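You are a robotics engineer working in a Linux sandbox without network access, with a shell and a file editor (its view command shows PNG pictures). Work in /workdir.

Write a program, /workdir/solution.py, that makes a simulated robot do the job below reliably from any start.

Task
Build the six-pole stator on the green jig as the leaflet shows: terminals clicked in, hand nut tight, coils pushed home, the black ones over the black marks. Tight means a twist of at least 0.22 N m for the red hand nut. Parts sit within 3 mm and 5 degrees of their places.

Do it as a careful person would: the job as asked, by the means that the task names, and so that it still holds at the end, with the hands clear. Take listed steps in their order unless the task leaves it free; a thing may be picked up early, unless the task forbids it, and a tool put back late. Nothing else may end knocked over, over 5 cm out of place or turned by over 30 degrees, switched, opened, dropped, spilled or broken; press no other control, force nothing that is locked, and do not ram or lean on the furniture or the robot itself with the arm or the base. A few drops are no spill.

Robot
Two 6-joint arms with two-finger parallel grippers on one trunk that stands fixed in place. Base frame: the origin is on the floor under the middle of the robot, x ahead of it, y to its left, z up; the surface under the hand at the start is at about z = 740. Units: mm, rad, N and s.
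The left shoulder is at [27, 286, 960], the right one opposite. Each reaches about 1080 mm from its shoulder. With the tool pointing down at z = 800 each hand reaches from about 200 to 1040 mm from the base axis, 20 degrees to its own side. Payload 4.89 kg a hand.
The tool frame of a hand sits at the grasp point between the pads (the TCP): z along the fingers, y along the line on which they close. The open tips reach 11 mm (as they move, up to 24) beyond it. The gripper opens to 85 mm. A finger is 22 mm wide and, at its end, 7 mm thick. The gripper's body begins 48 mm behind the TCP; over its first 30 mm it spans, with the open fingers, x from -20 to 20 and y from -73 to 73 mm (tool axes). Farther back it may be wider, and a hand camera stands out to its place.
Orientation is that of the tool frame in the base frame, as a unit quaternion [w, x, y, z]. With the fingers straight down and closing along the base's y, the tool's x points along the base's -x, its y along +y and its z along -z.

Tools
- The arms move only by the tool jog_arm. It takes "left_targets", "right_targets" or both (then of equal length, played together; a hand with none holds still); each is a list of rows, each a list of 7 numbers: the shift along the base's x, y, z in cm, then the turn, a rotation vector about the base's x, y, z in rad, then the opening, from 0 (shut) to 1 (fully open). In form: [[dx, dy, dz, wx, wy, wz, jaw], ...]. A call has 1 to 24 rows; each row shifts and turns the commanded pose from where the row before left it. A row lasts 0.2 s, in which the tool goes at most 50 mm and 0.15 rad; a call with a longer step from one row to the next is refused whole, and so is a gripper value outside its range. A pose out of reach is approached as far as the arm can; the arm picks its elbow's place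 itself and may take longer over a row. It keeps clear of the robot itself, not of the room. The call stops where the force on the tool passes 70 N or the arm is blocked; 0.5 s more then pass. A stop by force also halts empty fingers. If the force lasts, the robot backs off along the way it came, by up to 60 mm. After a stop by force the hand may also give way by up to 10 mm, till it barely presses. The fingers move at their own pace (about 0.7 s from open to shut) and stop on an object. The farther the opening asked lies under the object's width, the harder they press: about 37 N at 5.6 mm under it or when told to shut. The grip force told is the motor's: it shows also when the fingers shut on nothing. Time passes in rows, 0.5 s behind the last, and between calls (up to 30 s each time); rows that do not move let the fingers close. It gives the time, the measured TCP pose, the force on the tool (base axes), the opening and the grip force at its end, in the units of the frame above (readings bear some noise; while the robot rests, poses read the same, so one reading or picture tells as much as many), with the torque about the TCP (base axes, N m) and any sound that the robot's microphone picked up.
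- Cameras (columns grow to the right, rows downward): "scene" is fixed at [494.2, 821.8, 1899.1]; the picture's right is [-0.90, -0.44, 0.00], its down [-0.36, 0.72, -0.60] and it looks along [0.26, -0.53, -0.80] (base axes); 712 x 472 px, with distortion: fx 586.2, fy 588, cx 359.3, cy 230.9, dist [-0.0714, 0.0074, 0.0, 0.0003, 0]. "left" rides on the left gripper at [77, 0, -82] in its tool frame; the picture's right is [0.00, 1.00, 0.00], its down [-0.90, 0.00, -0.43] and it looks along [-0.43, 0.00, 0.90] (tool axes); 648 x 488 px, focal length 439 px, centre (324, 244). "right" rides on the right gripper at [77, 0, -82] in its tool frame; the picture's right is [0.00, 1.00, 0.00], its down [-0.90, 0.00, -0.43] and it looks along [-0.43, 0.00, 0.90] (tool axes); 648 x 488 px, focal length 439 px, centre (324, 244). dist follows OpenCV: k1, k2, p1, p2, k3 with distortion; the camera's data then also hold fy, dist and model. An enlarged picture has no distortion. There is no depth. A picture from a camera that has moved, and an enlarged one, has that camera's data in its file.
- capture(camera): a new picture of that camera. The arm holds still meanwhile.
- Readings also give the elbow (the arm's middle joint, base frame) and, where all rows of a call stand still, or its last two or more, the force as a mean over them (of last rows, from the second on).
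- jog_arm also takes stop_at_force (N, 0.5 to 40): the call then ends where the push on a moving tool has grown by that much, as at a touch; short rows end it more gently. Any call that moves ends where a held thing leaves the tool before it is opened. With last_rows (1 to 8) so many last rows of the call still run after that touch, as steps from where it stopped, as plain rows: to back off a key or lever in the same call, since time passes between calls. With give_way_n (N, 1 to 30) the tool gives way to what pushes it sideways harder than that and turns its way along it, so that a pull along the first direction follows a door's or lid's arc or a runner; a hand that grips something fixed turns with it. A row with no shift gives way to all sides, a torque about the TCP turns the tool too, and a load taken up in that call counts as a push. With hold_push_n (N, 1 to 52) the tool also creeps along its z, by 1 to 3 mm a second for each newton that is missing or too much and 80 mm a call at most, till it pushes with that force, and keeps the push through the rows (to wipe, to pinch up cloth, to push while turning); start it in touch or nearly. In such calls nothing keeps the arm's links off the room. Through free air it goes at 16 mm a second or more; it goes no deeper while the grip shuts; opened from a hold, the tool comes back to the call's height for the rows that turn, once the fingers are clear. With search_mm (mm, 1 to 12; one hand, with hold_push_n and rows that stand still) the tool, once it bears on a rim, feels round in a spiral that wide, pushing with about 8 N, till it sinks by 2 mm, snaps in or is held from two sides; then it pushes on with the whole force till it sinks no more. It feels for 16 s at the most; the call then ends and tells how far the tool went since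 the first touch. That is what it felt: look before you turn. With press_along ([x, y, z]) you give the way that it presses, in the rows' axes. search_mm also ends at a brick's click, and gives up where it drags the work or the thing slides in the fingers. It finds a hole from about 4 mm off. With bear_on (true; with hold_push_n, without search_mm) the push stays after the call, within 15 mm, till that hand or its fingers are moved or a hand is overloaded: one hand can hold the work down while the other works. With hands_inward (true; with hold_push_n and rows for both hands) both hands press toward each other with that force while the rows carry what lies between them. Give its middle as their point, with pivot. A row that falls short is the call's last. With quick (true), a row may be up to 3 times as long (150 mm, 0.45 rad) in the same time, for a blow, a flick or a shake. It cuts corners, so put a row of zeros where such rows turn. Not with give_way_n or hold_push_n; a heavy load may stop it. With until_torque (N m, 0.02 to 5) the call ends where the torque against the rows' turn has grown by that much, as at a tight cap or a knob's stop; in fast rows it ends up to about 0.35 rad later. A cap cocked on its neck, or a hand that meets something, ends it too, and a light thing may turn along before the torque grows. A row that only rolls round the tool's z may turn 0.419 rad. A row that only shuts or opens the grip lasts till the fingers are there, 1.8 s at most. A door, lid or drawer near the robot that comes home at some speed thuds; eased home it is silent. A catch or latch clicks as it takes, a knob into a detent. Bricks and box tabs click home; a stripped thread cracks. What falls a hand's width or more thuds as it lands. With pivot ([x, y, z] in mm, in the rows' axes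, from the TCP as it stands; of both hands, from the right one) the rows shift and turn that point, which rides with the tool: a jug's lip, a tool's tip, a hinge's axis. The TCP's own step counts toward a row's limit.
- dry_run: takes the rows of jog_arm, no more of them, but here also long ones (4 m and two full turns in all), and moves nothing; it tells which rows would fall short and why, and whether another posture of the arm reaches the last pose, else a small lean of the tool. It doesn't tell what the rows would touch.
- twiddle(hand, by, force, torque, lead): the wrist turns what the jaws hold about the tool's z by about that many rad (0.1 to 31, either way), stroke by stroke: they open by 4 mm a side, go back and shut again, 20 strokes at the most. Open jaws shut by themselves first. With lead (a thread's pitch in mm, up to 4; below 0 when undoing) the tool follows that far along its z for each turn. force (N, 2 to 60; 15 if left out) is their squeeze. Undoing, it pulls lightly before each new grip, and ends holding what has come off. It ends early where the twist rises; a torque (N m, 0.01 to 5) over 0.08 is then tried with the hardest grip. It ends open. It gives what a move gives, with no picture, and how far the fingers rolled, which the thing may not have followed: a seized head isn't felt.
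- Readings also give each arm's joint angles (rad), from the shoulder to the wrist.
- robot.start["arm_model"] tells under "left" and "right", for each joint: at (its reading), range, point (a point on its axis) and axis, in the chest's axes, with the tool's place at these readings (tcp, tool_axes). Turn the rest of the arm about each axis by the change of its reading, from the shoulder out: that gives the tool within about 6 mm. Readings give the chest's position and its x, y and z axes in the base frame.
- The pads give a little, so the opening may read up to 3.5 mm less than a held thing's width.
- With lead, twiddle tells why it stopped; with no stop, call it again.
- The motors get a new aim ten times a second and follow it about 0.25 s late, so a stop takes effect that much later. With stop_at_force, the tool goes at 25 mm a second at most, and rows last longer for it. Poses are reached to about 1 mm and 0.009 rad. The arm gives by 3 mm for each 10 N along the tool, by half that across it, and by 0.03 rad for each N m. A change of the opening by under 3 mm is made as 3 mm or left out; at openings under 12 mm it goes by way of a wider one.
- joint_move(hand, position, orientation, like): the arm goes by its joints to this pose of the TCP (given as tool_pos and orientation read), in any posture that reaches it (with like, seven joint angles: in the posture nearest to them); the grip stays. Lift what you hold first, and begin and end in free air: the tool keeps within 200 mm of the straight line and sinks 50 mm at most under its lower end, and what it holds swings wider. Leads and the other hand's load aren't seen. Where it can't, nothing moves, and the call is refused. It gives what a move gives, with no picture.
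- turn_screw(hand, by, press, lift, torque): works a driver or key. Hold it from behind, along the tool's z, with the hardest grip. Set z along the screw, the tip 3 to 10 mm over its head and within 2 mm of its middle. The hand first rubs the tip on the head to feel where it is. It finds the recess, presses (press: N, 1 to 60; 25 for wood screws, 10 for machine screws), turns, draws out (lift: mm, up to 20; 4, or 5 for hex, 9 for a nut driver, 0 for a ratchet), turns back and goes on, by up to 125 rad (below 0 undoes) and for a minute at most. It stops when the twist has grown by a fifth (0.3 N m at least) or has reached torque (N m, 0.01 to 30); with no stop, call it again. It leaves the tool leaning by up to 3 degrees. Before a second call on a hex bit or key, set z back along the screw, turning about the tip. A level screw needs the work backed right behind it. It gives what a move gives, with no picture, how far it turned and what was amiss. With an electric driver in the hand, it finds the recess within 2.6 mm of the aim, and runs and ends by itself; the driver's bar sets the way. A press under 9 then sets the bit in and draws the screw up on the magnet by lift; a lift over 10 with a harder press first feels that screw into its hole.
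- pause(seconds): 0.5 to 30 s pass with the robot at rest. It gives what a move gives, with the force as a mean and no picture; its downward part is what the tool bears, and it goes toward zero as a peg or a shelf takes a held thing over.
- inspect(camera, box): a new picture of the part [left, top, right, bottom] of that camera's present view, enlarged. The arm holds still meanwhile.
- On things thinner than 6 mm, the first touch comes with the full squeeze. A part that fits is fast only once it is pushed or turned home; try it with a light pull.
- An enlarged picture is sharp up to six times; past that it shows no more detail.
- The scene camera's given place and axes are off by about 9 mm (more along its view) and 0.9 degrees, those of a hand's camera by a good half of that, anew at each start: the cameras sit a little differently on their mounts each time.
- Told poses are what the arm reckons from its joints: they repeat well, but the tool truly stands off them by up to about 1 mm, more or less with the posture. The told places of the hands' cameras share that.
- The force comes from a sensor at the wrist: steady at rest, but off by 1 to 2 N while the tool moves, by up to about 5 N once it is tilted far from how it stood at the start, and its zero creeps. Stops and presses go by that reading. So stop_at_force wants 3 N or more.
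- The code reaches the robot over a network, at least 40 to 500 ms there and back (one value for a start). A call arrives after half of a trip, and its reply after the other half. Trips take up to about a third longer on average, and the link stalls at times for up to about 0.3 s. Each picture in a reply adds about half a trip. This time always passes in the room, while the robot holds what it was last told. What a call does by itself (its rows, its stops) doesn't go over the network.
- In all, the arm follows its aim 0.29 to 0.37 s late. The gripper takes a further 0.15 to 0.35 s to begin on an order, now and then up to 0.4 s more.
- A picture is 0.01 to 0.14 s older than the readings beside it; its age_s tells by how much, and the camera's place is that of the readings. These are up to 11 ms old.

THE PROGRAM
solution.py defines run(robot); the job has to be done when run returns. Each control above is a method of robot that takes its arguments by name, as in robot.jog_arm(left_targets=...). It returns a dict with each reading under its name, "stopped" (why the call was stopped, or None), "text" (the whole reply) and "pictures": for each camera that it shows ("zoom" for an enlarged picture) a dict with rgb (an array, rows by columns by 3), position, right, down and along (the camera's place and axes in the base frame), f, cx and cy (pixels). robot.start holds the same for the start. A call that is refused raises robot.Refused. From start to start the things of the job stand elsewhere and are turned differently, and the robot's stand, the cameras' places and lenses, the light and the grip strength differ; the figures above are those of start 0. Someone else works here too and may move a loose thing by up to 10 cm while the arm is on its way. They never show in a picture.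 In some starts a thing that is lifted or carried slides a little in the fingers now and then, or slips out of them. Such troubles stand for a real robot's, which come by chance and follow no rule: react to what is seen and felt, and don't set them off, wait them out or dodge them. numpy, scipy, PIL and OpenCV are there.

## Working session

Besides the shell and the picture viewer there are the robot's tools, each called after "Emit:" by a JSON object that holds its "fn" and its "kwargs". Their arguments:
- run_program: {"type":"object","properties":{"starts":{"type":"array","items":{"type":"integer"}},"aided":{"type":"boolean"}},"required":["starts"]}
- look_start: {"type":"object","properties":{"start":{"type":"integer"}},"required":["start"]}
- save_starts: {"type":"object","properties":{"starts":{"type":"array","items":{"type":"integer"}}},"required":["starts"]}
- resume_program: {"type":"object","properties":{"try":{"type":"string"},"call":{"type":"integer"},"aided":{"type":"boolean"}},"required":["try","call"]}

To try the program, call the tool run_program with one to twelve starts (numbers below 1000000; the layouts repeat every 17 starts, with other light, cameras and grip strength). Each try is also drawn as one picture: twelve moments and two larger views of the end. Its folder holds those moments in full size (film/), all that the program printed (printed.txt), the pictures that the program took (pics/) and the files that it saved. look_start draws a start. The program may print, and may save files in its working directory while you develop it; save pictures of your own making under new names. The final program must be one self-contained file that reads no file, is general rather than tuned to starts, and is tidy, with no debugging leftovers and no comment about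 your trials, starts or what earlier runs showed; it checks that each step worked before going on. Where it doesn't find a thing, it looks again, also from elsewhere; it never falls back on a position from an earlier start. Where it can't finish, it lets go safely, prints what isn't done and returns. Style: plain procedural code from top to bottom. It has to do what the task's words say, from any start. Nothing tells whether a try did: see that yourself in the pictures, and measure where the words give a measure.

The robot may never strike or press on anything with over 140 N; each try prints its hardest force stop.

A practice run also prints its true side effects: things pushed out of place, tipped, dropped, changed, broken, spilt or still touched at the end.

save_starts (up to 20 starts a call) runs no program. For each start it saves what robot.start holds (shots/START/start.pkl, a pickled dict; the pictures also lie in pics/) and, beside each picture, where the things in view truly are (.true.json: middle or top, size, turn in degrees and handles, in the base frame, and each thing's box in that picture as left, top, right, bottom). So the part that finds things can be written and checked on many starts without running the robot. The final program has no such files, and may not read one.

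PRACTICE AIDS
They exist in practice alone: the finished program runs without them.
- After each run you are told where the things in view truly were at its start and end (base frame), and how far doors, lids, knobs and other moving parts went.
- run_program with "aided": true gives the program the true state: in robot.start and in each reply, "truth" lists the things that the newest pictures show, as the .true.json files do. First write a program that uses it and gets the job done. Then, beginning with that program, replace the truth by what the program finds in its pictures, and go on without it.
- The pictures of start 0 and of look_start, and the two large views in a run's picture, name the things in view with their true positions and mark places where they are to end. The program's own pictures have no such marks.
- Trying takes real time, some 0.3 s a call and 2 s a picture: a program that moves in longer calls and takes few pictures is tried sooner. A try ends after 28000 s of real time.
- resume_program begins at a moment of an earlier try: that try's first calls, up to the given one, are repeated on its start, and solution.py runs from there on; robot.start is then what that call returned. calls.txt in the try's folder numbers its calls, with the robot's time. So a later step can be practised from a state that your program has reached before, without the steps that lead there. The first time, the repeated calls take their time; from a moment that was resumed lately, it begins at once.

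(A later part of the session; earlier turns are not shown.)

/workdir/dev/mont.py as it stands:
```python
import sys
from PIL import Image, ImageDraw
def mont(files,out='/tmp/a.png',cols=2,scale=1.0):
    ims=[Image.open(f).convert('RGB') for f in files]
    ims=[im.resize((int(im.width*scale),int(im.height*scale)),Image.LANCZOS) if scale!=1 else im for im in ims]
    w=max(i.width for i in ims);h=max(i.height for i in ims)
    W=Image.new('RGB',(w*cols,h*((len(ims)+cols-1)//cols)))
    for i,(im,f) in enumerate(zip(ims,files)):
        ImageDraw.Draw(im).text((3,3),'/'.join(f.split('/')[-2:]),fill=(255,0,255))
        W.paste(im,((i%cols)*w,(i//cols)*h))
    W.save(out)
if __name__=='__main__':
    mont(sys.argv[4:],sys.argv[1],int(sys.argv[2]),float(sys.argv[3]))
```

```bash
cd /workdir; cat src/f_find.py
```

```text
# ----------------------------------------------------------------------------
# Finding the fixtures and the loose parts. A part is a dict of kind and pose.
# ----------------------------------------------------------------------------

# How far to either side of the jig this job's things are looked for, and the spots about it that are looked at first.
WORKPLACE = 670.0
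OVERVIEW = [(x * side, y) for y, side in ((300, 1), (70, -1), (-150, 1), (-370, -1)) for x in (-125, 125)]


def middle_of(part):
    return place(part["T"], MIDDLES[part["kind"]])


def beside_jig(x, y):
    """The point of the table that lies this far from the jig's middle."""
    return np.r_[cell["jig"][:2, 3] + (x, y), cell["table"]]


def jig_slabs():
    return moved_slabs(JIG["slabs"], cell["jig"])


def add_fixture(shape, T):
    cell["fixtures"] += moved_slabs(shape["slabs"], T)


def top_of(piece):
    return place(inverse(piece["back"]), piece["high"])[2]


def ground_under(point):
    """The point of the table, or of a low fixture on it, that lies under this one."""
    tops = [top_of(piece) for piece in cell["fixtures"]
            if outline_distance(piece, *place(piece["back"], point)[:2]) < 0]
    return np.r_[point[:2], max([cell["table"]] + [top for top in tops if top < cell["table"] + PEDESTAL_HEIGHT + 1])]


def covered(view, slabs, point, margin=1.0):
    """Whether the line of sight through the point, down to the table, meets one of the slabs."""
    end = point_at(view, project(view, point)[0], cell["table"])
    return hidden(slabs, end[None], eye_of(view), margin)[0]


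def find_wall(views):
    """Adds the wall where, going ahead from the jig, the table's colour gives way to its dull green."""
    points = np.mgrid[150:600:5, -600:600:20, 0:1].reshape(3, -1).T + beside_jig(0, 0)
    votes = np.zeros(len(points))
    for view in views:
        pixels = project(view, points)[0]
        shown = in_frame(view, pixels) & ~hidden(cell["fixtures"] + view["fingers"], points, eye_of(view), 10)
        red, green, blue = table_relative(view)[tuple(pixels[shown].astype(int).T[::-1])].T
        votes[shown] += np.where((green > 1.08 * red) & (green < 0.75), 1, -1)
    behind = np.cumsum(votes[::-1])[::-1]
    if behind.max() > 50:
        add_fixture(WALL, pose(np.r_[points[behind.argmax(), 0], cell["jig"][1, 3], cell["table"]]))


def find_fixtures(views):
    """Adds the jig, the leaflet, the racks and the wall to the things to keep clear of."""
    add_fixture(JIG, cell["jig"])
    level, flat = pose((0, 0, cell["table"])), (8, 8, 0.5, 0.001, 0.001, 0.05)
    leaflets = []
    for view in views:
        red, green, blue = table_relative(view).transpose(2, 0, 1)
        for point, area in blobs(view, (green > 1.35 * red) & (green > 1.1 * blue), cell["table"] + 44):
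            if 600 < area < 5000 and not covered(view, cell["fixtures"], point):
                facing = shifted(level, point * [1, 1, 0]) @ spin(math.atan2(point[1], point[0]))
                guesses = [facing @ spin(a * DEG) @ pose((-22, y, 0)) for a in range(-36, 37, 4) for y in (121, -40)]
                leaflets += seek(view, LEAFLET, guesses, 30, 2.5)[:1]
    leaflets.sort(key=lambda result: -result[0])
    T, share = best_of(fit(views, LEAFLET, T, flat, (8, 5, 3, 2), most=200) for _, T in leaflets[:4])
    if share > 0.35:
        add_fixture(LEAFLET, T)
    racks = [(score, T, view) for view in views
             for score, T in sweep(view, RACK, [level @ spin(a * DEG) for a in range(0, 180, 10)], 3.0, 2)[:6]]
    for _, T, view in sorted(racks, key=lambda result: -result[0])[:14]:
        if not covered(view, cell["fixtures"], T[:3, 3]):
            T, share = fit(views, RACK, T, flat, (4, 3, 2, 1.2), cell["fixtures"], most=200)
            if share > 0.45:
                add_fixture(RACK, T)
    find_wall(views)


def rest_poses(kind, at, step):
    return [resting(kind, up, a * DEG, at) for up, period in RESTS[kind] for a in np.arange(0, max(period, 1), step)]


def colour_patches(view):
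    """For each coloured kind, its pixels and the least and most area that it shows."""
    red, green, blue = table_relative(view).transpose(2, 0, 1)
    hue = (green - blue) / np.maximum(red - blue, 1e-3)
    warm = (red > 1.35 * blue) & (red > 0.2) & (red > green)
    grey = cv2.resize(green, None, fx=0.25, fy=0.25, interpolation=cv2.INTER_AREA)
    around = cv2.resize(cv2.medianBlur(np.clip(100 * grey, 0, 255).astype(np.uint8), 25), green.shape[::-1]) / 100
    copper = warm & (hue > 0.26) & (hue < 0.52)
    return [("plate", warm & (hue > 0.1) & (hue < 0.36) & (red < 2.5 * blue), 600, 2200),
            ("nut", warm & (hue < 0.14), 300, 1600),
            ("copper coil", copper & (red > 2.7 * blue), 70, 900),
            ("black coil", (green < 0.5 * around) & (red < 1.2 * blue) & (green < 1.15 * blue), 130, 1100),
            ("terminal", warm & (hue > 0.52) & (hue < 0.85) & (red > 1.5 * blue), 50, 230),
            ("rivet", copper, 45, 200)]


def coil_kind(view, T):
    """Tells a coil's kind by the colour of its winding; None if that doesn't show."""
    spots = np.array([(x, 12.7 * y + 6 * z * s, 13.9 * z + 6 * y * s) for x in (-5, 0, 5) for s in (-1, 0, 1)
                      for y, z in ((1, 0), (-1, 0), (0, 1), (0, -1))])
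    pixels = project(view, place(T, spots))[0]
    shown = in_frame(view, pixels) & ~hidden(slabs_of([dict(kind="black coil", T=T)]) + view["fingers"],
                                             place(T, spots), eye_of(view))
    red, green, blue = table_relative(view)[tuple(np.round(pixels[shown]).astype(int).T[::-1])].T
    if np.sum(red > 1.8 * blue) > max(2, 0.3 * len(red)):
        return "copper coil"
    return "black coil" if np.sum((green < 0.6) & (red < 1.3 * blue)) > max(3, 0.6 * len(red)) else None


def parts_in(view, kinds, rigour=1.0):
    """The loose parts of these kinds that a whole view shows, roughly placed. With less rigour, poor fits count too."""
    found = []
    cover = [piece for piece in cell["fixtures"] if top_of(piece) > cell["table"] + 25] + slabs_of(cell["built"])
    cover += moved_slabs(MARKS, cell["jig"])

    def is_free(point, margin=1.0):
        return (abs(point[1] - cell["jig"][1, 3]) < WORKPLACE and in_frame(view, project(view, point)[0], 12)
                and not covered(view, cover, point, margin) and not covered(view, view["fingers"], point, 2.0))

    def weigh(kind, guesses, least):
        spread, reach = (3, 3, 0.5, 0.01, 0.01, 0.1), (SIZES[kind] / 10 + 0.5, 1.5, 1.0)
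        T, share = best_of(fit([view], SHAPES[kind], T, spread, reach, cover, most=200) for T in guesses)
        kind = coil_kind(view, T) if share > rigour * least and "coil" in kind else kind
        if share > rigour * least and kind:
            found.append(dict(kind=kind, T=T, share=share))
            cover.extend(slabs_of(found[-1:]))

    def sweep_for(kind, up, height, grain, least):
        yaws = range(0, 60, 6) if kind == "pack" else range(0, 1 if up is Z else 180, 10)
        guesses = [resting(kind, up, a * DEG, (cell["table"] + height) * Z) for a in yaws]
        for score, T in sweep(view, SHAPES[kind], guesses, grain, 4)[:12]:
            if score > 0.1 and is_free(place(T, MIDDLES[kind]), 15):
                weigh(kind, [T], least)

    for part in cell["parts"]:
        if is_free(middle_of(part)):
            weigh(part["kind"], [part["T"]], 0.75)
    for height in (PEDESTAL_HEIGHT, 0) if "pack" in kinds else ():
        sweep_for("pack", Z, height, 3.0, 0.6)
    for kind, mask, least, most in colour_patches(view):
        for point, area in blobs(view, mask, cell["table"] + 14):
            if kind in kinds and least < area < most and is_free(point, 15 if kind == "plate" else 1):
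                levels = [np.r_[point[:2], cell["table"] + height] for height in (PEDESTAL_HEIGHT, 0)]
                span, grain = 0.5 * SIZES[kind] + 8, max(0.9, SIZES[kind] / 16)
                guesses = [T for at in (levels if kind == "plate" else [ground_under(point)])
                           for _, T in seek(view, SHAPES[kind], rest_poses(kind, at, 15), span, grain)[:3]]
                weigh(kind, guesses, 0.68 if kind == "black coil" else 0.55)
    for up in (Z, X) if "collar" in kinds else ():
        sweep_for("collar", up, 0, 1.5, 0.5 if up is Z else 0.65)
    return found


def overlap(a, b):
    if math.dist(middle_of(a)[:2], middle_of(b)[:2]) < max(9, 0.55 * SIZES[a["kind"]], 0.55 * SIZES[b["kind"]]):
        return True
    return clearance(slabs_of([a]), place(b["T"], POINTS[b["kind"]][::5]), 1.0) < -2.0


def merit(part):
    """A large shape that fits is surer than a small one."""
    return part["share"] + 0.2 * math.log(SIZES[part["kind"]])


def notice(view, kinds):
    """Enters what the view shows in the list of loose parts, and comes to doubt what it should show but doesn't."""
    seen = parts_in(view, kinds)
    for part in list(seen):
        rivals = [old for old in cell["parts"] if overlap(old, part)]
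        if all(merit(part) > merit(old) - 0.15 * (old["kind"] == part["kind"]) for old in rivals):
            forget(*rivals)
            cell["parts"].append(part)
        seen += [old for old in rivals if old["kind"] == part["kind"]]
    for old in list(cell["parts"]):
        if not any(old is part for part in seen) and in_plain_sight(view, middle_of(old), SIZES[old["kind"]]):
            old["share"] -= 0.2
            if old["share"] < 0.35:
                forget(old)


def in_plain_sight(view, point, size):
    pixel, depth = project(view, point)
    return (depth < 450 and in_frame(view, pixel, 20 + size * view["f"] / depth)
            and not covered(view, view["fingers"], point, 10))


def forget(*parts):
    cell["parts"] = [part for part in cell["parts"] if not any(part is gone for gone in parts)]


def survey():
    """Looks over the table about the jig and lists the fixtures and the loose parts."""
    views = [view_from_above(beside_jig(*spot)) for spot in OVERVIEW]
    views = [view for view in views if view]
    find_fixtures(views)
    while views:
        notice(views.pop(0), SHAPES)
    for part in cell["parts"]:
        if part["kind"] in ("pack", "plate"):
            add_fixture(PEDESTAL, pose(np.r_[part["T"][:2, 3], cell["table"]]))


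# ----------------------------------------------------------------------------
# Close looks.
# ----------------------------------------------------------------------------

def keyed(views, kind, T):
    """Of the turns that look alike, the one that has the keyway and the holes where the views show them."""
    def share(shape, P):
        return fit(views, shape, P, [0.05] * 3 + [0.001] * 3, (0.3,), work_slabs())[1]

    top = pose((0, 0, POINTS[kind][:, 2].max()))
    turns = spins(RESTS[kind][0][1]) if kind in ("pack", "plate") else []
    return max([T @ S for S in turns], key=lambda P: share(KEYWAY, P @ top) + 3 * share(SHAPES[kind], P), default=T)


def work_slabs():
    return jig_slabs() + slabs_of(cell["built"])


def cover_slabs():
    """What may hide a loose part: the work and the loose parts that are fairly sure."""
    return work_slabs() + slabs_of([part for part in cell["parts"] if part["share"] > 0.7])


def plausible(kind, T):
    """Whether the part, at this pose, stays out of the table and the work; a terminal's pin may be stuck in them."""
    points, work = POINTS[kind][::3], work_slabs()
    points = place(T, points[points[:, 2] >= 5] if kind == "terminal" else points)
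    depth = -clearance(work, points, 1.0)
    return (points[:, 2].min() > cell["table"] - 4 and depth < 2.5
            and (depth < 0 or share_inside(work, place(T, BODIES[kind])) < 0.35))


def in_sight(part, eye):
    """The share of the part that the work doesn't hide from this eye."""
    points = POINTS[part["kind"]][::len(POINTS[part["kind"]]) // 100]
    return 1 - hidden(work_slabs(), place(part["T"], points) + Z, eye).mean()


def viewpoints(part, first=None):
    """Hands and poses from which the part shows well, best first; given a first one, those that add another side."""
    point, options = middle_of(part), []
    usual = "left" if part["kind"] != "terminal" and reachable("left", pose(point, DOWN), 0.96) else nearer_hand(point)
    for hand in first[:1] if first else HANDS:
        for lean in (0.0, 0.45):
            for swing in (0.0, 0.6, -0.6, 1.3, -1.3, 2.0, -2.0, 2.7, -2.7):
                T = viewing_pose(hand, point, 235, 0.0, lean, swing * (1 if hand == "left" else -1))
                if T is None:
                    continue
                eye = camera_pose(hand, T)[:3, 3]
                worth = in_sight(part, eye) - 0.05 * abs(swing) - 0.1 * lean - 0.2 * (hand != usual)
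                if first:
                    worth += 2 * min(0.53, np.linalg.norm(unit(eye - point) - unit(camera_pose(*first)[:3, 3] - point)))
                options.append((worth, hand, T))
    return [option[1:] for option in sorted(options, key=lambda option: -option[0])]


def go_to_view(part, first=None):
    """Takes a hand to a good viewpoint. Returns that, or None if it gets to none."""
    return next((option for option in viewpoints(part, first)[:3] if travel(*option, FULL_OPENING)), None)


def any_poses(kind, middle):
    """Poses about a middle for all ways in which the part can lie, propped up or not."""
    most = {"pack": 56, "plate": 60, "nut": 180, "rivet": 180, "terminal": 180}.get(kind, 90)
    step = {"pack": 8, "plate": 10}.get(kind, 15)
    period = 1 if kind in ("rivet", "terminal", "collar") else RESTS[kind][0][1]
    turns = [turn(tilt * DEG * heading(toward)) @ turn(yaw * DEG * Z) for tilt in range(0, most + 1, step)
             for toward in np.linspace(0, 2 * math.pi, 1 + round(300 / step * math.sin(tilt * DEG)), endpoint=False)
             for yaw in range(0, period, 6 if kind == "pack" else 15)]
    return [pose(middle - R @ MIDDLES[kind], R) for R in turns]


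def triangulated(views, kind, T, cover):
    """Fits the pose to the first view, slides it along the line of sight to where the second shows it, and fits both.

    The two cameras' told places disagree a little, so the second is shifted to agree with the first.
    """
    shape, reach = SHAPES[kind], (1.2, 0.7, 0.4, 0.3)
    sight = turn_between(Z, unit(place(T, MIDDLES[kind]) - eye_of(views[0])))
    T, share = fit(views[:1], shape, T, (2, 2, SIZES[kind] / 15, 0.07, 0.07, 0.1), (1.8, *reach), cover, sight, 300)
    if len(views) < 2 or share < 0.4:
        return T, share
    first, second = [unit(place(T, MIDDLES[kind]) - eye_of(view)) for view in views]
    across = unit(np.cross(first, second))
    axes = np.array([first, across, np.cross(first, across)]).T
    guesses = [P for P in (shifted(T, first * along) for along in range(-22, 23)) if plausible(kind, P)]
    guesses = [shifted(P, across * aside) for P in guesses for aside in (-1, 0, 1)]
    for _, P in seek(views[1], shape, guesses, 0.4, 0.6, cover, axes[:, 2])[:1] if guesses else ():
        P = fit(views[1:], shape, P, (3, 1, 0.01, 0.003, 0.003, 0.003), reach, cover, axes, 300)[0]
        aside = across * ((P - T)[:3, 3] @ across)
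        agreed = dict(views[1], T=shifted(views[1]["T"], -aside))
        return fit([views[0], agreed], shape, shifted(P, -aside), (2, 2, 2, 0.1, 0.1, 0.1), reach, cover)
    return T, 0.0


def pose_in(views, kind, guesses, cover, tries):
    """The pose near one of the guesses that best fits the views, and how well. The first guess is always tried."""
    results = seek(views[0], SHAPES[kind], guesses, 9, SIZES[kind] / 25, cover)
    fits = [triangulated(views, kind, T, cover) for T in guesses[:1] + [T for _, T in results[:tries]]]
    return best_of((T, share) for T, share in fits if plausible(kind, T))


def settled(kind, T):
    """The pose made to rest on the ground if it nearly does, and how much higher the part was seen."""
    middle = place(T, MIDDLES[kind])
    if kind in ("rivet", "terminal", "collar"):
        T = T @ spin(math.atan2(T[2, 1], T[2, 0]))
    for up, _ in RESTS[kind]:
        if T[2, :3] @ up > math.cos(4 * DEG):
            R = turn_between(T[:3, :3] @ up, Z) @ T[:3, :3]
            T = pose(middle - R @ MIDDLES[kind], R)
    rise = place(T, POINTS[kind])[:, 2].min() - ground_under(middle)[2]
    return (shifted(T, -rise * Z), rise) if -4.0 < rise < 2.0 else (T, 0.0)


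def examine(part):
    """Looks at a part from two sides. Returns it with its true pose, or None if it isn't there."""
    kind, point, guesses = part["kind"], middle_of(part), [part["T"]]
    first = go_to_view(part)
    if first is None:
        forget(part)
        return None
    notice(look(first[0]), SHAPES)
    near = [old for old in cell["parts"] if old["kind"] == kind and math.dist(middle_of(old), point) < 30]
    part = min(near, key=lambda old: math.dist(middle_of(old), point), default=part)
    forget(part)
    point = middle_of(part)
    views = [look(first[0], point, SIZES[kind] + 10)]
    if go_to_view(part, first):
        views.append(look(first[0], point, SIZES[kind] + 10))
    floor = np.r_[point[:2], place(part["T"], POINTS[kind])[:, 2].min()]
    guesses += [part["T"]] + rest_poses(kind, floor, 4 if kind == "pack" else 10)
    T, share = pose_in(views, kind, guesses, cover_slabs(), 4)
    for farther in (0, 12, -12) if kind in ("pack", "plate") else (0,):
        if share < 0.72:
            guesses = any_poses(kind, point + farther * unit(point - eye_of(views[0])))
            T, share = best_of([(T, share), pose_in(views, kind, guesses, cover_slabs(), 14)])
    if share < 0.55:
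        return None
    T, rise = settled(kind, keyed(views, kind, T))
    part = dict(kind="coil" in kind and coil_kind(views[0], T) or kind, T=T, rise=rise, share=1.0)
    forget(*[old for old in cell["parts"] if old["share"] < 0.8 and overlap(old, part)])
    cell["parts"].append(part)
    return part if part["kind"] == kind else None


# ----------------------------------------------------------------------------
# Finding a part that has fallen on or by the work, by comparing three views
# with those that were taken from the same places after the last step.
# ----------------------------------------------------------------------------

def views_of_work():
    """A view, or None, from each of three sides."""
    poses = [viewing_pose("left", cell["jig"][:3, 3], 280, roll) for roll in (-2.1, 0.0, 2.1)]
    return [look("left") if T is not None and travel("left", T, FULL_OPENING) else None for T in poses]


def change_map(view, earlier):
    """For each pixel, from -1 to 1, how surely it has changed since the earlier view; shadows count little."""
    size = view["rgb"].shape[1::-1]
    here = np.float32(rectangle(0.2, 0.8, 0.2, 0.8) * size)
    there = np.float32(project(earlier, [point_at(view, pixel, cell["table"] + 25) for pixel in here])[0])
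    warp = cv2.getPerspectiveTransform(there, here)
    old = cv2.warpPerspective(smooth_image(earlier), warp, size, borderMode=cv2.BORDER_REPLICATE)
    old, new = np.log(old + 10), np.log(smooth_image(view) + 10)
    old += np.median(new[::5, ::5] - old[::5, ::5], axis=(0, 1))
    change = new - np.clip(new, cv2.erode(old, None), cv2.dilate(old, None))
    light = change.mean(2)
    return np.clip(np.ptp(change, axis=2) / 0.07 + np.maximum(light / 0.12, -light / 0.25) - 1, -1, 1)


def cells_of(chart, points):
    """Flat indices of the chart's cells that the points fall into, and their depths."""
    pixels, depth = project(chart, points)
    rows, columns = chart["change"].shape
    row, column = np.clip(pixels[..., 1], 0, rows - 1).astype(int), np.clip(pixels[..., 0], 0, columns - 1).astype(int)
    return row * columns + column, depth


def shown_cells(chart, points):
    """The cell that shows each point; the blank first one for those that are hidden."""
    cells, depth = cells_of(chart, points)
    return cells * ((depth < chart["depth"][cells] + 0.5) & (points[..., 2] > cell["table"] - 1))


def change_chart(view, earlier, kind, grain):
    """The change map in cells of this grain, with a blank rim, and how far off the work is in each cell.

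    A part hardly shows against a built one of its own kind, so no change there tells nothing.
    """
    scale = seek_scale(view, cell["jig"][:3, 3], grain)
    change = np.pad(cv2.resize(change_map(view, earlier), None, fx=scale, fy=scale, interpolation=cv2.INTER_AREA), 1)
    chart = dict(T=view["T"], f=view["f"] * scale, centre=(view["centre"] + 0.5) * scale + 1, change=change)
    rays = (np.argwhere(np.ones(change.shape))[:, ::-1] + 0.5 - chart["centre"]) / chart["f"]
    far_points = place(view["T"], 300 * np.c_[rays, np.ones(len(rays))])
    chart["depth"] = np.where(hidden(view["fingers"], far_points, eye_of(view), 1.5), 0.0, 1e4)
    np.minimum.at(chart["depth"], *cells_of(chart, body_points(work_slabs(), 0.7 * grain)))
    for part in cell["built"]:
        if part["kind"] == kind:
            cells = shown_cells(chart, body_points(slabs_of([part]), 0.7 * grain))
            change.flat[cells] = np.maximum(change.flat[cells], 0)
    return chart


def changed_places(charts, size):
    """Up to three places about the jig where the charts agree that something of this size has come or gone."""
    steps = np.arange(-150, 150, 3.0)
    points = np.stack(np.meshgrid(steps, steps, np.arange(2, 100, 3.0)), -1) + beside_jig(0, 0)
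    votes = np.array([chart["change"].flat[shown_cells(chart, points)] for chart in charts])
    weight = gaussian_filter(np.maximum(votes.sum(0), 0) ** 3 * (votes.min(0) > -0.5), size / 6, mode="constant")
    places = []
    while len(places) < 3 and weight.max() > 0.02:
        places.append(points.reshape(-1, 3)[weight.argmax()])
        weight[np.linalg.norm((points - places[-1]) * (1, 1, 0.5), axis=-1) < 1.2 * size + 10] = 0
    return places


def outline_scores(charts, kind, turns, middles):
    """For each turn and middle, how much more changed than unchanged area the part covers in the charts."""
    points = (BODIES[kind] - MIDDLES[kind]) @ turns.transpose(0, 2, 1) + middles[:, None]
    total = 0
    for chart in charts:
        cells = np.sort(shown_cells(chart, points), axis=1)
        total = total + (chart["change"].flat[cells] * (np.diff(cells, prepend=0) > 0)).sum(1)
    return total


def poses_by_outline(charts, kind, middle):
    """Poses near a middle at which the part best covers what has changed, as (score, pose), best first."""
    chance, size, batches = np.random.default_rng(0), SIZES[kind], round(0.4 * SIZES[kind])
    turns = np.resize([T[:3, :3] for T in any_poses(kind, middle)], (batches, 500, 3, 3))
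    middles = middle + chance.normal(size=(batches, 500, 3)) * (1 + size / 8) * (1, 1, 2)
    scores = np.concatenate([outline_scores(charts, kind, *batch) for batch in zip(turns, middles)])
    results = []
    for k in np.argsort(-scores)[:24]:
        R, point = turns.reshape(-1, 3, 3)[k], middles.reshape(-1, 3)[k]
        for spread in np.geomspace(1, 0.12, 10):
            steps = chance.normal(size=(24, 6)) * np.linspace(0, spread, 24)[:, None]
            near = Rotation.from_rotvec(steps[:, :3] * 4 / size).as_matrix() @ R, point + steps[:, 3:] * (2 + size / 8)
            score = outline_scores(charts, kind, *near)
            R, point = near[0][score.argmax()], near[1][score.argmax()]
        results.append((score.max(), pose(point - R @ MIDDLES[kind], R)))
    return sorted(results, key=lambda result: -result[0])


def poses_by_edges(views, kind, middle):
    """The poses about a middle, ranked by how well their edges show in all of the views."""
    totals = {T[:3, :3].tobytes(): [0.0, T] for T in any_poses(kind, middle)}
    for view in views:
        for score, T in seek(view, SHAPES[kind], [T for _, T in totals.values()], 3 + SIZES[kind] / 10,
                             max(0.8, SIZES[kind] / 18), work_slabs()):
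            totals[T[:3, :3].tobytes()][0] += score
    return [T for _, T in sorted(totals.values(), key=lambda result: -result[0])]


def stray_at(views, charts, kind, middle):
    """The pose near a changed place that best fits both outline and edges, and how well."""
    def refined(guesses):
        for T in guesses:
            T, share = fit(views, SHAPES[kind], T, (3, 3, 3, 0.15, 0.15, 0.15), (3.5, 2.5, 1.8, 1.2, 0.8, 0.6),
                           work_slabs(), most=300)
            score = outline_scores(charts, kind, T[None, :3, :3], place(T, MIDDLES[kind])[None])[0]
            yield T, share * np.clip(score / max(outlines[0][0], 40), 0, 1) * (1 if plausible(kind, T) else 0.5)

    outlines = poses_by_outline(charts, kind, middle)
    by_edges = poses_by_edges(views, kind, place(outlines[0][1], MIDDLES[kind]))
    best = best_of(refined([T for _, T in outlines[:6]] + by_edges[:10]))
    return best_of([best, *refined([shifted(best[0], rise * Z) for rise in (-6, -3, 0, 3, 6)])])


def strays_in(pairs, kind):
    """Likely poses, best first, of a part that shows in the views and not in the earlier ones paired with them."""
    charts = [change_chart(view, earlier, kind, 1.3 * SPACINGS[kind]) for view, earlier in pairs]
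    views = [view for view, _ in pairs]
    fits = [stray_at(views, charts, kind, middle) for middle in changed_places(charts, SIZES[kind])]
    return [T for T, worth in sorted(fits, key=lambda result: -result[1]) if worth > 0.2]


def stray_on_work(kind):
    """Looks for a part that lies, in whatever way, on or by the work. Returns it, or None."""
    pairs = [(view, earlier) for view, earlier in zip(views_of_work(), cell["record"]) if view and earlier]
    for T in strays_in(pairs, kind) if pairs else ():
        part = examine(dict(kind=kind, T=T))
        if part:
            return part
    return None


# ----------------------------------------------------------------------------
# Searching for a part that was moved, dropped or overlooked.
# ----------------------------------------------------------------------------

def vantage_points(lead):
    """Point, distance, lean and swing of the views to take in search of a part: about a lead, or all over the table."""
    if lead is not None:
        lead = np.r_[lead[:2], cell["table"]]
        return ([(lead, 330, 0.0, 0.0), (lead, 280, 0.5, 0.7), (lead, 280, 0.5, -0.7)]
                + [(lead + 140 * way, 330, 0.0, 0.0) for way in headings(45, 90)])
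    return ([(beside_jig(x, y), 390, 0.0, 0.0) for x, y in OVERVIEW]
            + [(beside_jig(x * side, y), 300, 0.3, 0.5 * side) for y, side in zip(range(470, -600, -170), [1, -1] * 4)
               for x in (-260, -90, 80, 250)])


def hunches(view, kind):
    """What may be a part of this kind that leans on something, and so fits no resting pose well."""
    found = [part for part in parts_in(view, [kind], 0.45) if part["kind"] == kind]
    found = [part for part in found if not any(overlap(old, part) for old in cell["parts"] if old["share"] > 0.7)]
    return sorted(found, key=lambda part: -part["share"])[:2]


def search(kind, lead=None):
    """Looks until it has found a further part of this kind. Returns it, or None."""
    known = [middle_of(part) for part in cell["parts"] if part["kind"] == kind]
    by_jig = lead is not None and math.dist(lead[:2], cell["jig"][:2, 3]) < 130
    doubtful = []
    for count, vantage in enumerate(vantage_points(lead)):
        part = stray_on_work(kind) if count == (0 if by_jig else 3) else None
        if part:
            return part
        view = view_from_above(*vantage)
        if view:
            notice(view, SHAPES)
            doubtful += hunches(view, kind)
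        candidates = sorted((part for part in cell["parts"] if part["kind"] == kind), key=lambda part: -part["share"])
        if count % 4 == 2:
            candidates, doubtful = candidates + sorted(doubtful, key=lambda part: -part["share"])[:3], []
        for part in candidates:
            if all(math.dist(middle_of(part), old) > 12 for old in known):
                known.append(middle_of(part))
                part = examine(part)
                if part:
                    return part
    return None


def find_part(kind):
    """The next part of this kind, looked at closely; one that has gone astray comes first. None if there is none."""
    lead, cell["lead"] = cell["lead"], None
    part = None if lead is None else search(kind, lead) or search(kind)
    for _ in range(8):
        known = [part for part in cell["parts"] if part["kind"] == kind]
        if part or not known:
            break
        part = examine(max(known, key=lambda part: part["share"]))
    return part or search(kind)
```

View /workdir/runs/059_start227/film.png

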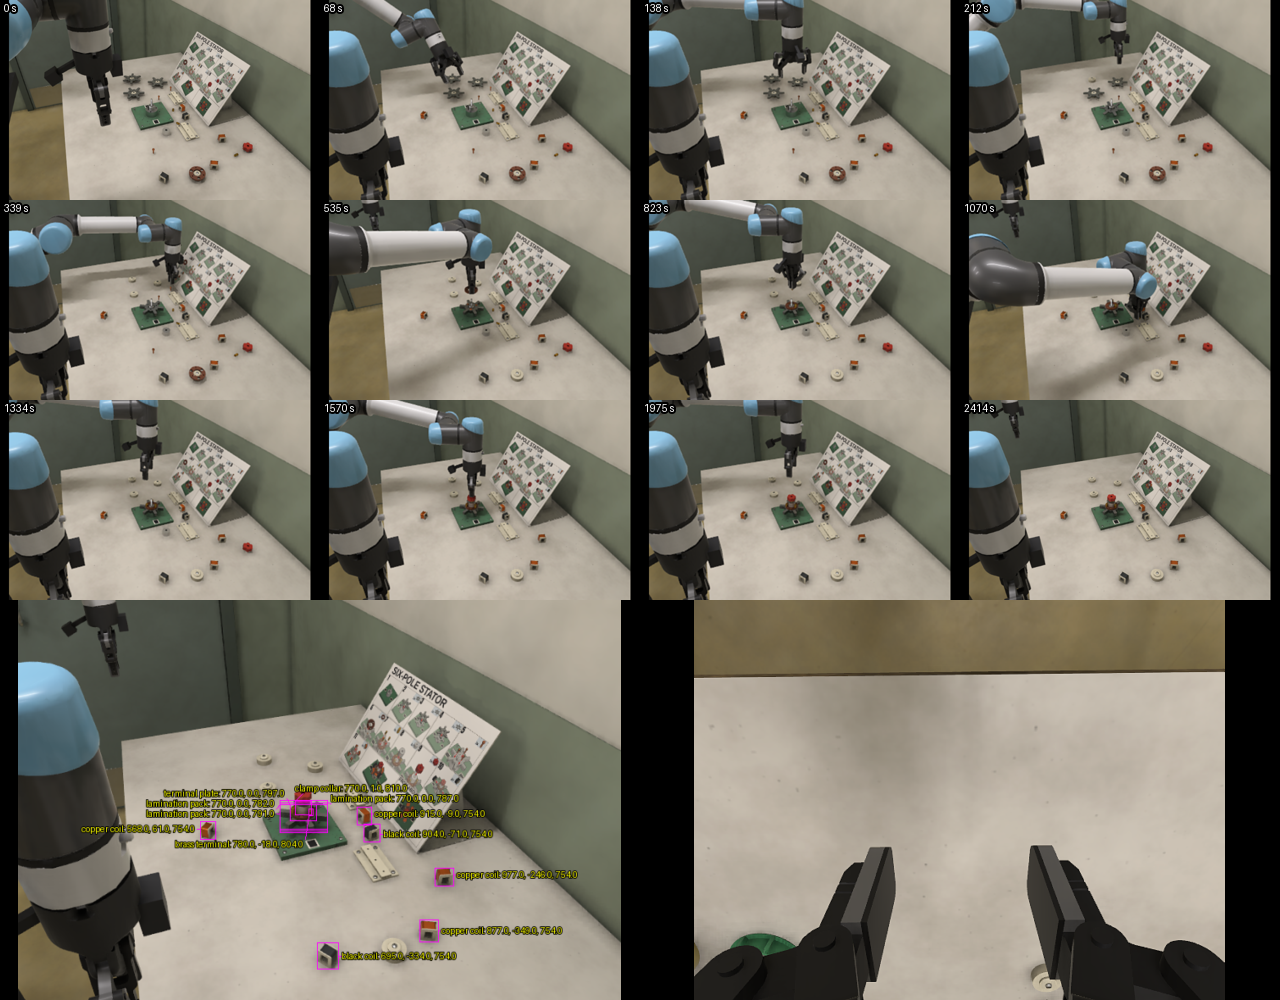

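```bash
cd /workdir; grep -h -i "twiddle" runs/*/trace.txt | sed 's/[0-9.-]\+/#/g' | cut -c1-260 | sort | uniq -c | sort -rn | head -20; echo; for r in runs/058_start* runs/059_start*; do awk -v r=$r '{if($4=="twiddle") s=s" "($2-t); t=$2} END{print r, s}' $r/calls.txt; done; ls runs/059_start227/pics | grep png | awk -F_ '$1>=615 && $1<=660' | tr '\n' ' '; grep -n "class \|def \|twiddle" dev/dbg.py | head -40; cat dev/lg.py
```

```text
    256    ## twiddle left {'hand': 'left', 'by': #, 'lead': #, 'torque': #} pos[#, #, #] F[#, #, #] M[#, #, #] open # g# stop=None fingers rolled: # | strokes: #
    127    ## twiddle left {'hand': 'left', 'by': #, 'lead': #, 'torque': #} pos[#, #, #] F[#, #, #] M[#, #, #] open # g# stop=the twist at the wrist rose to the torque asked for fingers rolled: # | strokes: # | stopped: the twist at the wrist rose to the torque asked
     42    ## twiddle right {'hand': 'right', 'by': #, 'lead': #, 'torque': #} pos[#, #, #] F[#, #, #] M[#, #, #] open # g# stop=None fingers rolled: # | strokes: #
     21    ## twiddle right {'hand': 'right', 'by': #, 'lead': #, 'torque': #} pos[#, #, #] F[#, #, #] M[#, #, #] open # g# stop=the twist at the wrist rose to the torque asked for fingers rolled: # | strokes: # | stopped: the twist at the wrist rose to the torque ask
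     20   ## twiddle left {'hand': 'left', 'by': #, 'force': #, 'torque': #, 'lead': #} pos[#, #, #] F[#, #, #] M[#, #, #] open # g# stop=None fingers rolled: # | strokes: #
     12   ## twiddle left {'hand': 'left', 'by': #, 'lead': #, 'torque': #} pos[#, #, #] F[#, #, #] M[#, #, #] open # g# stop=None fingers rolled: # | strokes: #
     10   ## twiddle left {'hand': 'left', 'by': #, 'lead': #, 'torque': #} pos[#, #, #] F[#, #, #] M[#, #, #] open # g# stop=the twist at the wrist rose to the torque asked for fingers rolled: # | strokes: # | stopped: the twist at the wrist rose to the torque asked 
     10   ## twiddle left {'hand': 'left', 'by': #, 'force': #, 'torque': #, 'lead': #} pos[#, #, #] F[#, #, #] M[#, #, #] open # g# stop=the twist at the wrist rose to the torque asked for fingers rolled: # | strokes: # | stopped: the twist at the wrist rose to the t
      2   ## twiddle right {'hand': 'right', 'by': #, 'force': #, 'torque': #, 'lead': #} pos[#, #, #] F[#, #, #] M[#, #, #] open # g# stop=None fingers rolled: # | strokes: #
      2   ## twiddle left {'hand': 'left', 'by': #, 'lead': #, 'torque': #} pos[#, #, #] F[#, #, #] M[#, #, #] open # g# stop=the jaws are shut, and hold nothing fingers rolled: # | strokes: # | stopped: the jaws are shut, and hold nothing
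      2    ## twiddle left {'hand': 'left', 'by': #, 'lead': #, 'torque': #} pos[#, #, #] F[#, #, #] M[#, #, #] open # g# stop=None stops so far: #, the hardest at # N | fingers rolled: # | strokes: #
      1   ## twiddle right {'hand': 'right', 'by': #, 'force': #, 'torque': #, 'lead': #} pos[#, #, #] F[#, #, #] M[#, #, #] open # g# stop=the twist at the wrist rose to the torque asked for fingers rolled: # | strokes: # | stopped: the twist at the wrist rose to the
      1   ## twiddle left {'hand': 'left', 'by': #, 'lead': #, 'torque': #} pos[#, #, #] F[#, #, #] M[#, #, #] open # g# stop=the grip shut on nothing fingers rolled: # | strokes: # | stopped: the grip shut on nothing
      1    ## twiddle left {'hand': 'left', 'by': #, 'lead': #, 'torque': #} pos[#, #, #] F[#, #, #] M[#, #, #] open # g# stop=the twist at the wrist rose to the torque asked for stops so far: #, the hardest at # N | fingers rolled: # | strokes: # | stopped: the twist
      1    ## twiddle left {'hand': 'left', 'by': #, 'lead': #, 'torque': #} pos[#, #, #] F[#, #, #] M[#, #, #] open # g# stop=it has come off its thread and is still held fingers rolled: # | strokes: # | stopped: it has come off its thread and is still held

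runs/058_start210  69.9 67.1 36.6
runs/058_start211  70 67.3 38.2
runs/058_start212  68.3 65.8 37.9
runs/058_start213  60.1 69.9 52.4
runs/058_start214  71 69.9 38.5
runs/058_start215  66.9 64.7 36.5
runs/058_start216  69.4 67.6 37.3
runs/058_start217  68.7 67.1 37.7
runs/058_start218  68 66.8 38.3
runs/058_start219  66.4 65.5 37.7
runs/059_start220  68.8 66 37.3
runs/059_start221  70.2 66.2 37.4
runs/059_start222  69.9 66.4 37.1
runs/059_start223  68.8 68.5 39.1
runs/059_start224  70.3 68.2 37.9
runs/059_start225  68.8 69.2 39.2
runs/059_start226  67.3 65.9 36.6
runs/059_start227  70.3 2.4
runs/059_start228  70.4 65.3 39.1
runs/059_start229  68.1 67.4 39
618_zoom.png 624_left.png 625_zoom.png 627_zoom.png 629_zoom.png 635_zoom.png 637_zoom.png 646_left.png 648_left.png 650_left.png 652_left.png 653_zoom.png 655_zoom.png 657_zoom.png 8:def _p(*a):
11:def _ps(T):
14:def _s(x):
27:def _trace(name,args=True):
30:    def g(*a,**k):
39:def look(*a,**k):
42:def fit(views,shape,start,spread,*a,**k):
61:def run(robot):
62:    for name in('jog_arm','twiddle','capture','inspect','pause','joint_move'):
63:        def w(f=getattr(robot,name),name=name,**k):
76:    def do_step(step):
85:    def add_fixture(shape,T):
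90:        def _set_up(robot):
100:def strays_in(pairs,kind):
106:def plan(part,step):
113:def held_pose(view,kind,G):
import sys,pickle,glob,time
sys.path.insert(0,'/workdir')
for f in sorted(glob.glob('/workdir/src/[a-y]_*.py')): exec(open(f).read())
from PIL import Image
def loadlog(s):
    d=pickle.load(open(f'/workdir/runs/00{7 if s<9 else 8}_start{s}/log.pkl','rb'))
    for v in d['survey']:
        v['T']=v['tool']@CAMERA_MOUNT@d['mount'][v['hand']]; v['fingers']=finger_slabs(v['tool'],85)
    d['things']={t['name']:t for t in d['truth']}
    return d
def overlay(view,items,k=1,cover=()):
    im=cv2.resize(np.ascontiguousarray(view['rgb']),None,fx=k,fy=k,interpolation=cv2.INTER_CUBIC)
    for shape,T in items:
        P,_=visible_edges(view,shape,T,cover)
        for u,v in (project(view,place(T,P))[0]+0.5)*k-0.5: cv2.circle(im,(int(u*16),int(v*16)),12,(255,0,255),-1,cv2.LINE_AA,4)
    return im
def grid(ims,out,cols=2,scale=1):
    if scale!=1: ims=[cv2.resize(i,None,fx=scale,fy=scale,interpolation=cv2.INTER_AREA) for i in ims]
    h=max(i.shape[0] for i in ims);w=max(i.shape[1] for i in ims)
    W=np.zeros((h*((len(ims)+cols-1)//cols),w*cols,3),np.uint8)
    for n,i in enumerate(ims): W[n//cols*h:n//cols*h+i.shape[0],n%cols*w:n%cols*w+i.shape[1]]=i
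    Image.fromarray(W).save(out)
def loadstate(f):
    st=pickle.load(open(f,'rb'))
    cell.update(parts=[dict(p,seen=None) for p in st['parts']],fixtures=[],built=st['built'],table=st['table'],jig=st['jig'],snapped=False,lead=None,failed=[],record=[])
    arms.update(st['arms'])
    for a in arms.values(): a.setdefault('hold',None)
    for n,T in st['fix']: add_fixture(globals()[n],T)
    for v in st.get('views',[]): v['fingers']=finger_slabs(v['tool'],85)
    return st
import json
def viewof(run,n,opening,st,hand="left"):
    f=[f for f in sorted(glob.glob(f'/workdir/runs/{run}/pics/*.png'),key=lambda f:int(f.split('/')[-1].split('_')[0])) if not f.split('/')[-1].startswith('000')][n]
    p=json.load(open(f[:-3]+'json')); axes=Rotation.from_matrix(np.array([p['right'],p['down'],p['along']]).T).as_matrix()
    tool=pose(np.array(p['position'])+arms[hand]['shift'],axes)@inverse(CAMERA_MOUNT)
    return dict(rgb=np.array(Image.open(f).convert('RGB')),f=p['f'],centre=np.array([p['cx'],p['cy']])-0.5,hand=hand,tool=tool,T=camera_pose(hand,tool),fingers=finger_slabs(tool,opening),id=n,file=f)
```

```bash
cd /workdir; P=runs/059_start227/pics; python3 dev/mont.py /tmp/m.png 4 0.6 $(ls $P/*_zoom.png | awk -F/ '{split($NF,a,"_"); if (a[1]>=615 && a[1]<=660) print}' | head -8) $P/858_zoom.png $P/860_zoom.png $P/862_zoom.png; cat src/b_parts.py | sed -n 1,163p | cut -c1-140
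```

```text
# ----------------------------------------------------------------------------
# The parts, the jig and the gripper. In the jig's frame the origin lies on the
# seat of the first pack, the black marks along x and the key along -y.
# ----------------------------------------------------------------------------

PACK_HEIGHT, PLATE_HEIGHT, COLLAR_HEIGHT, NUT_HEIGHT = 4.6, 6.0, 20.0, 21.0
STACK_TOP = 3 * PACK_HEIGHT
PLATE_TOP = STACK_TOP + PLATE_HEIGHT
COLLAR_TOP = PLATE_TOP + COLLAR_HEIGHT
JIG_HEIGHT, JIG_BASE, MANDREL_TOP, STUD_TOP = 40.0, -28.0, 19.7, 53.6
PEDESTAL_HEIGHT = 14.0
RIVET_HOLES = [21.2 * heading(a * DEG) for a in (90, 210, 330)]
TERMINAL_HOLES = [21.3 * heading(a * DEG) for a in (30, 150, 270)]


def keyed_bore():
    a = np.linspace(-80 * DEG, 260 * DEG, 46)
    return np.vstack([13.9 * np.c_[np.cos(a), np.sin(a)], [[-2.45, -16.7], [2.45, -16.7]]])


def rounded(half_width, half_height, radius):
    return np.array([[sx * (half_width - radius) + radius * math.cos(a),
                      sy * (half_height - radius) + radius * math.sin(a)]
                     for k, (sx, sy) in enumerate([(1, 1), (-1, 1), (-1, -1), (1, -1)])
                     for a in (np.linspace(0, 90, 5) + 90 * k) * DEG])


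def sixfold(sector):
    return np.vstack([turned(sector, k * 60 * DEG) for k in range(6)])


def pack_shape():
    pole = [[28, -6], [50.5, -6], [53, -4.5], [53, 4.5], [50.5, 6], [28, 6], [28, 16.17]]
    return prism(sixfold(pole), 0, PACK_HEIGHT, [keyed_bore()] + [circle(3.0, at) for at in RIVET_HOLES])


def plate_shape():
    holes = [keyed_bore()] + [circle(5.2, at) for at in RIVET_HOLES] + [circle(2.0, at) for at in TERMINAL_HOLES]
    return prism(circle(27.5), 0, PLATE_HEIGHT, holes, 0.7)


def nut_shape(radius=18.5, flute_at=21.4, flute=6.4):
    lobe = 30 * DEG - math.acos((radius ** 2 + flute_at ** 2 - flute ** 2) / (2 * radius * flute_at))
    half = math.acos((flute ** 2 + flute_at ** 2 - radius ** 2) / (2 * flute * flute_at))
    sector = [radius * heading(a) for a in np.linspace(-lobe, lobe, 5)]
    sector += [flute_at * heading(30 * DEG) - flute * heading(30 * DEG + a) for a in np.linspace(half, -half, 9)[1:-1]]
    return joined(prism(sixfold(np.array(sector)[:, :2]), 7, NUT_HEIGHT, [circle(4.35)], 0.7),
                  prism(circle(10.0), 0, 7, [circle(3.6)], 0.7))


def coil_shape():
    """The window runs along x; the flanges' long sides stand along z."""
    flange, winding, window = rounded(13.45, 14.5, 2.0), rounded(12.4, 13.6, 4.7), [rectangle(-7.35, 7.35, -8.45, 8.45)]
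    core = dict(edges=skin([(winding, -8.4), (winding, 8.4)], (1, -1), 0.7), slabs=[slab(winding, -8.4, 8.4)])
    return moved(joined(prism(flange, -10, -8.4, window, 0.7), prism(flange, 8.4, 10, window, 0.7), core),
                 pose(R=np.array([Y, Z, X]).T))


def jig_shape():
    marks = [marking(side * outline, JIG_BASE + 0.3) for side in (1, -1)
             for outline in (rectangle(43.77, 71.58, -12.12, 12.12), rectangle(46.7, 68.66, -8.4, 8.4))]
    holes = [marking(circle(3.2, at), 0) for at in RIVET_HOLES]
    base = bulk(rectangle(-75, 75, -75, 75), -JIG_HEIGHT, JIG_BASE)
    return joined(base, *marks, *holes, lathe([(26.87, JIG_BASE + 0.3), (26.87, 0)]),
                  lathe([(13.6, 0), (13.6, 16.95), (11.2, MANDREL_TOP)]), prism(rectangle(-2, 2, -16.2, -13), 0, 15.4),
                  lathe([(3.95, MANDREL_TOP), (3.95, 51.6), (3.0, STUD_TOP)]))


def leaflet_shape():
    """The origin lies on the table under the middle of the leaflet's foot; it leans toward x."""
    prints = [rectangle(86.5, 155.5, 10, 78.5), np.array([[-15.5, 11], [8.5, 65], [-59.5, 84], [-87.5, 29.5]])]
    sheet = joined(*[marking(outline, 0, 3.0) for outline in prints + [rectangle(-210, 210, 0, 297)]])
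    sheet["slabs"] = [slab(rectangle(-210, 210, 0, 297), -150, -0.5)]
    return moved(sheet, pose((0, 0, 5), turn(-90 * DEG * Z) @ turn(60 * DEG * X)))


def rack_shape():
    screws = [bulk(circle(5, (x, y)), 5, 7.5) for x in (-20, 20) for y in (-41, 41)]
    return joined(prism(rectangle(-28, 28, -49, 49), 0, 5), prism(rectangle(-11, 11, -49, 49), 5, 12.5), *screws,
                  *[marking(circle(2.6, (0, y)), 12.5) for y in (-36, 0, 36)])


JIG, LEAFLET, RACK = jig_shape(), leaflet_shape(), rack_shape()
PEDESTAL = lathe([(22, 0), (22, PEDESTAL_HEIGHT), (12, PEDESTAL_HEIGHT), (12, 19), (5, 19), (5, 22)])
WALL = bulk(rectangle(0, 100, -700, 700), 0, 800)
MARKS = [slab(side * rectangle(44, 71, -12, 12), JIG_BASE, JIG_BASE + 0.2) for side in (1, -1)]
KEYWAY = marking(keyed_bore()[[-3, -2, -1, 0]], 0, 0.3)
SHAPES = {
    "pack": pack_shape(),
    "rivet": lathe([(1.35, 0), (2.5, 3), (2.5, 20), (4.7, 20), (4.7, 23.4), (4.1, 24)], 0.4),
    "plate": plate_shape(),
    "terminal": lathe([(0.8, 0), (1.76, 1.8), (1.76, 5), (4.4, 5), (4.4, 14),
                       (3, 14), (3, 17), (4.4, 17), (4.4, 19)], 0.4),
    "collar": prism(circle(16.0), 0, COLLAR_HEIGHT, [circle(4.75)], 0.7),
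    "nut": nut_shape(),
    "black coil": coil_shape(),
    "copper coil": coil_shape(),
}

# How each part can lie: its direction that points up, and the turn after which it looks the same.
COIL_RESTS = [(Z, 180), (Y, 180), (X, 180)]
RESTS = {
    "pack": [(Z, 60)],
    "rivet": [(Z, 0), (unit([1, 0, 0.15]), 360), (-Z, 0)],
    "plate": [(Z, 120)],
    "terminal": [(X, 360), (-Z, 0)],
    "collar": [(Z, 0), (X, 180)],
    "nut": [(Z, 60), (-Z, 60), (Y, 360)],
    "black coil": COIL_RESTS,
    "copper coil": COIL_RESTS,
}
POINTS = {kind: shape["edges"][:, :3].copy() for kind, shape in SHAPES.items()}
MIDDLES = {kind: (points.min(0) + points.max(0)) / 2 for kind, points in POINTS.items()}
SIZES = {kind: np.linalg.norm(points - MIDDLES[kind], axis=1).max() for kind, points in POINTS.items()}
SPACINGS = {kind: (len(body_points(shape["slabs"], 1.0)) / 600) ** (1 / 3) for kind, shape in SHAPES.items()}
BODIES = {kind: body_points(shape["slabs"], SPACINGS[kind]) for kind, shape in SHAPES.items()}


def resting(kind, up, yaw=0.0, at=(0, 0, 0)):
    """The pose of a part that lies with this side up, its middle over a point of a level surface."""
    T = spin(yaw) @ pose(R=turn_between(up, Z))
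    return shifted(T, at - np.r_[place(T, MIDDLES[kind])[:2], (POINTS[kind] @ T[2, :3]).min()])


def slabs_of(parts):
    return [piece for part in parts for piece in moved_slabs(SHAPES[part["kind"]]["slabs"], part["T"])]


def block(x0, x1, y0, y1, z0, z1, spacing):
    """A box as a slab and as points on its faces."""
    axes = [np.linspace(a, b, math.ceil((b - a) / spacing) + 1) for a, b in ((x0, x1), (y0, y1), (z0, z1))]
    points = np.stack(np.meshgrid(*axes), -1).reshape(-1, 3)
    on_face = np.any(np.isclose(points, (x0, y0, z0)) | np.isclose(points, (x1, y1, z1)), axis=1)
    return slab(rectangle(x0, x1, y0, y1), z0, z1), points[on_face]


FINGER = [block(-11, 11, 0, 7, -37.5, 0, 2.8), block(-7.5, 7.5, 7, 14, -42, -5, 3.5),
          block(-14, 14, 0, 27, -58, -38, 5), block(-20, 20, 0, 45, -90, -58, 7)]
HAND = [block(-20, 20, -60, 60, -78, -48, 7), block(-45, 45, -45, 45, -240, -78, 12),
        block(45, 98, -18, 18, -115, -68, 7)]


def tip_reach(opening):
    """How far the fingertips lie beyond the TCP at this opening."""
    return math.sqrt(57.15 ** 2 - (opening / 2 - 5.9) ** 2) - 32.9


def finger_frames(opening):
    return [spin(a) @ pose((0, opening / 2, tip_reach(opening))) for a in (0, math.pi)]


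def finger_slabs(T, opening):
    slabs = [piece for piece, _ in FINGER]
    return [piece for frame in finger_frames(opening) for piece in moved_slabs(slabs, T @ frame)]


@functools.lru_cache(maxsize=256)
def gripper_points(opening):
    """Points on the fingers, the hand and its camera, in the tool's frame."""
    return np.vstack([place(frame, points) for frame in finger_frames(opening) for _, points in FINGER]
                     + [points for _, points in HAND])
```

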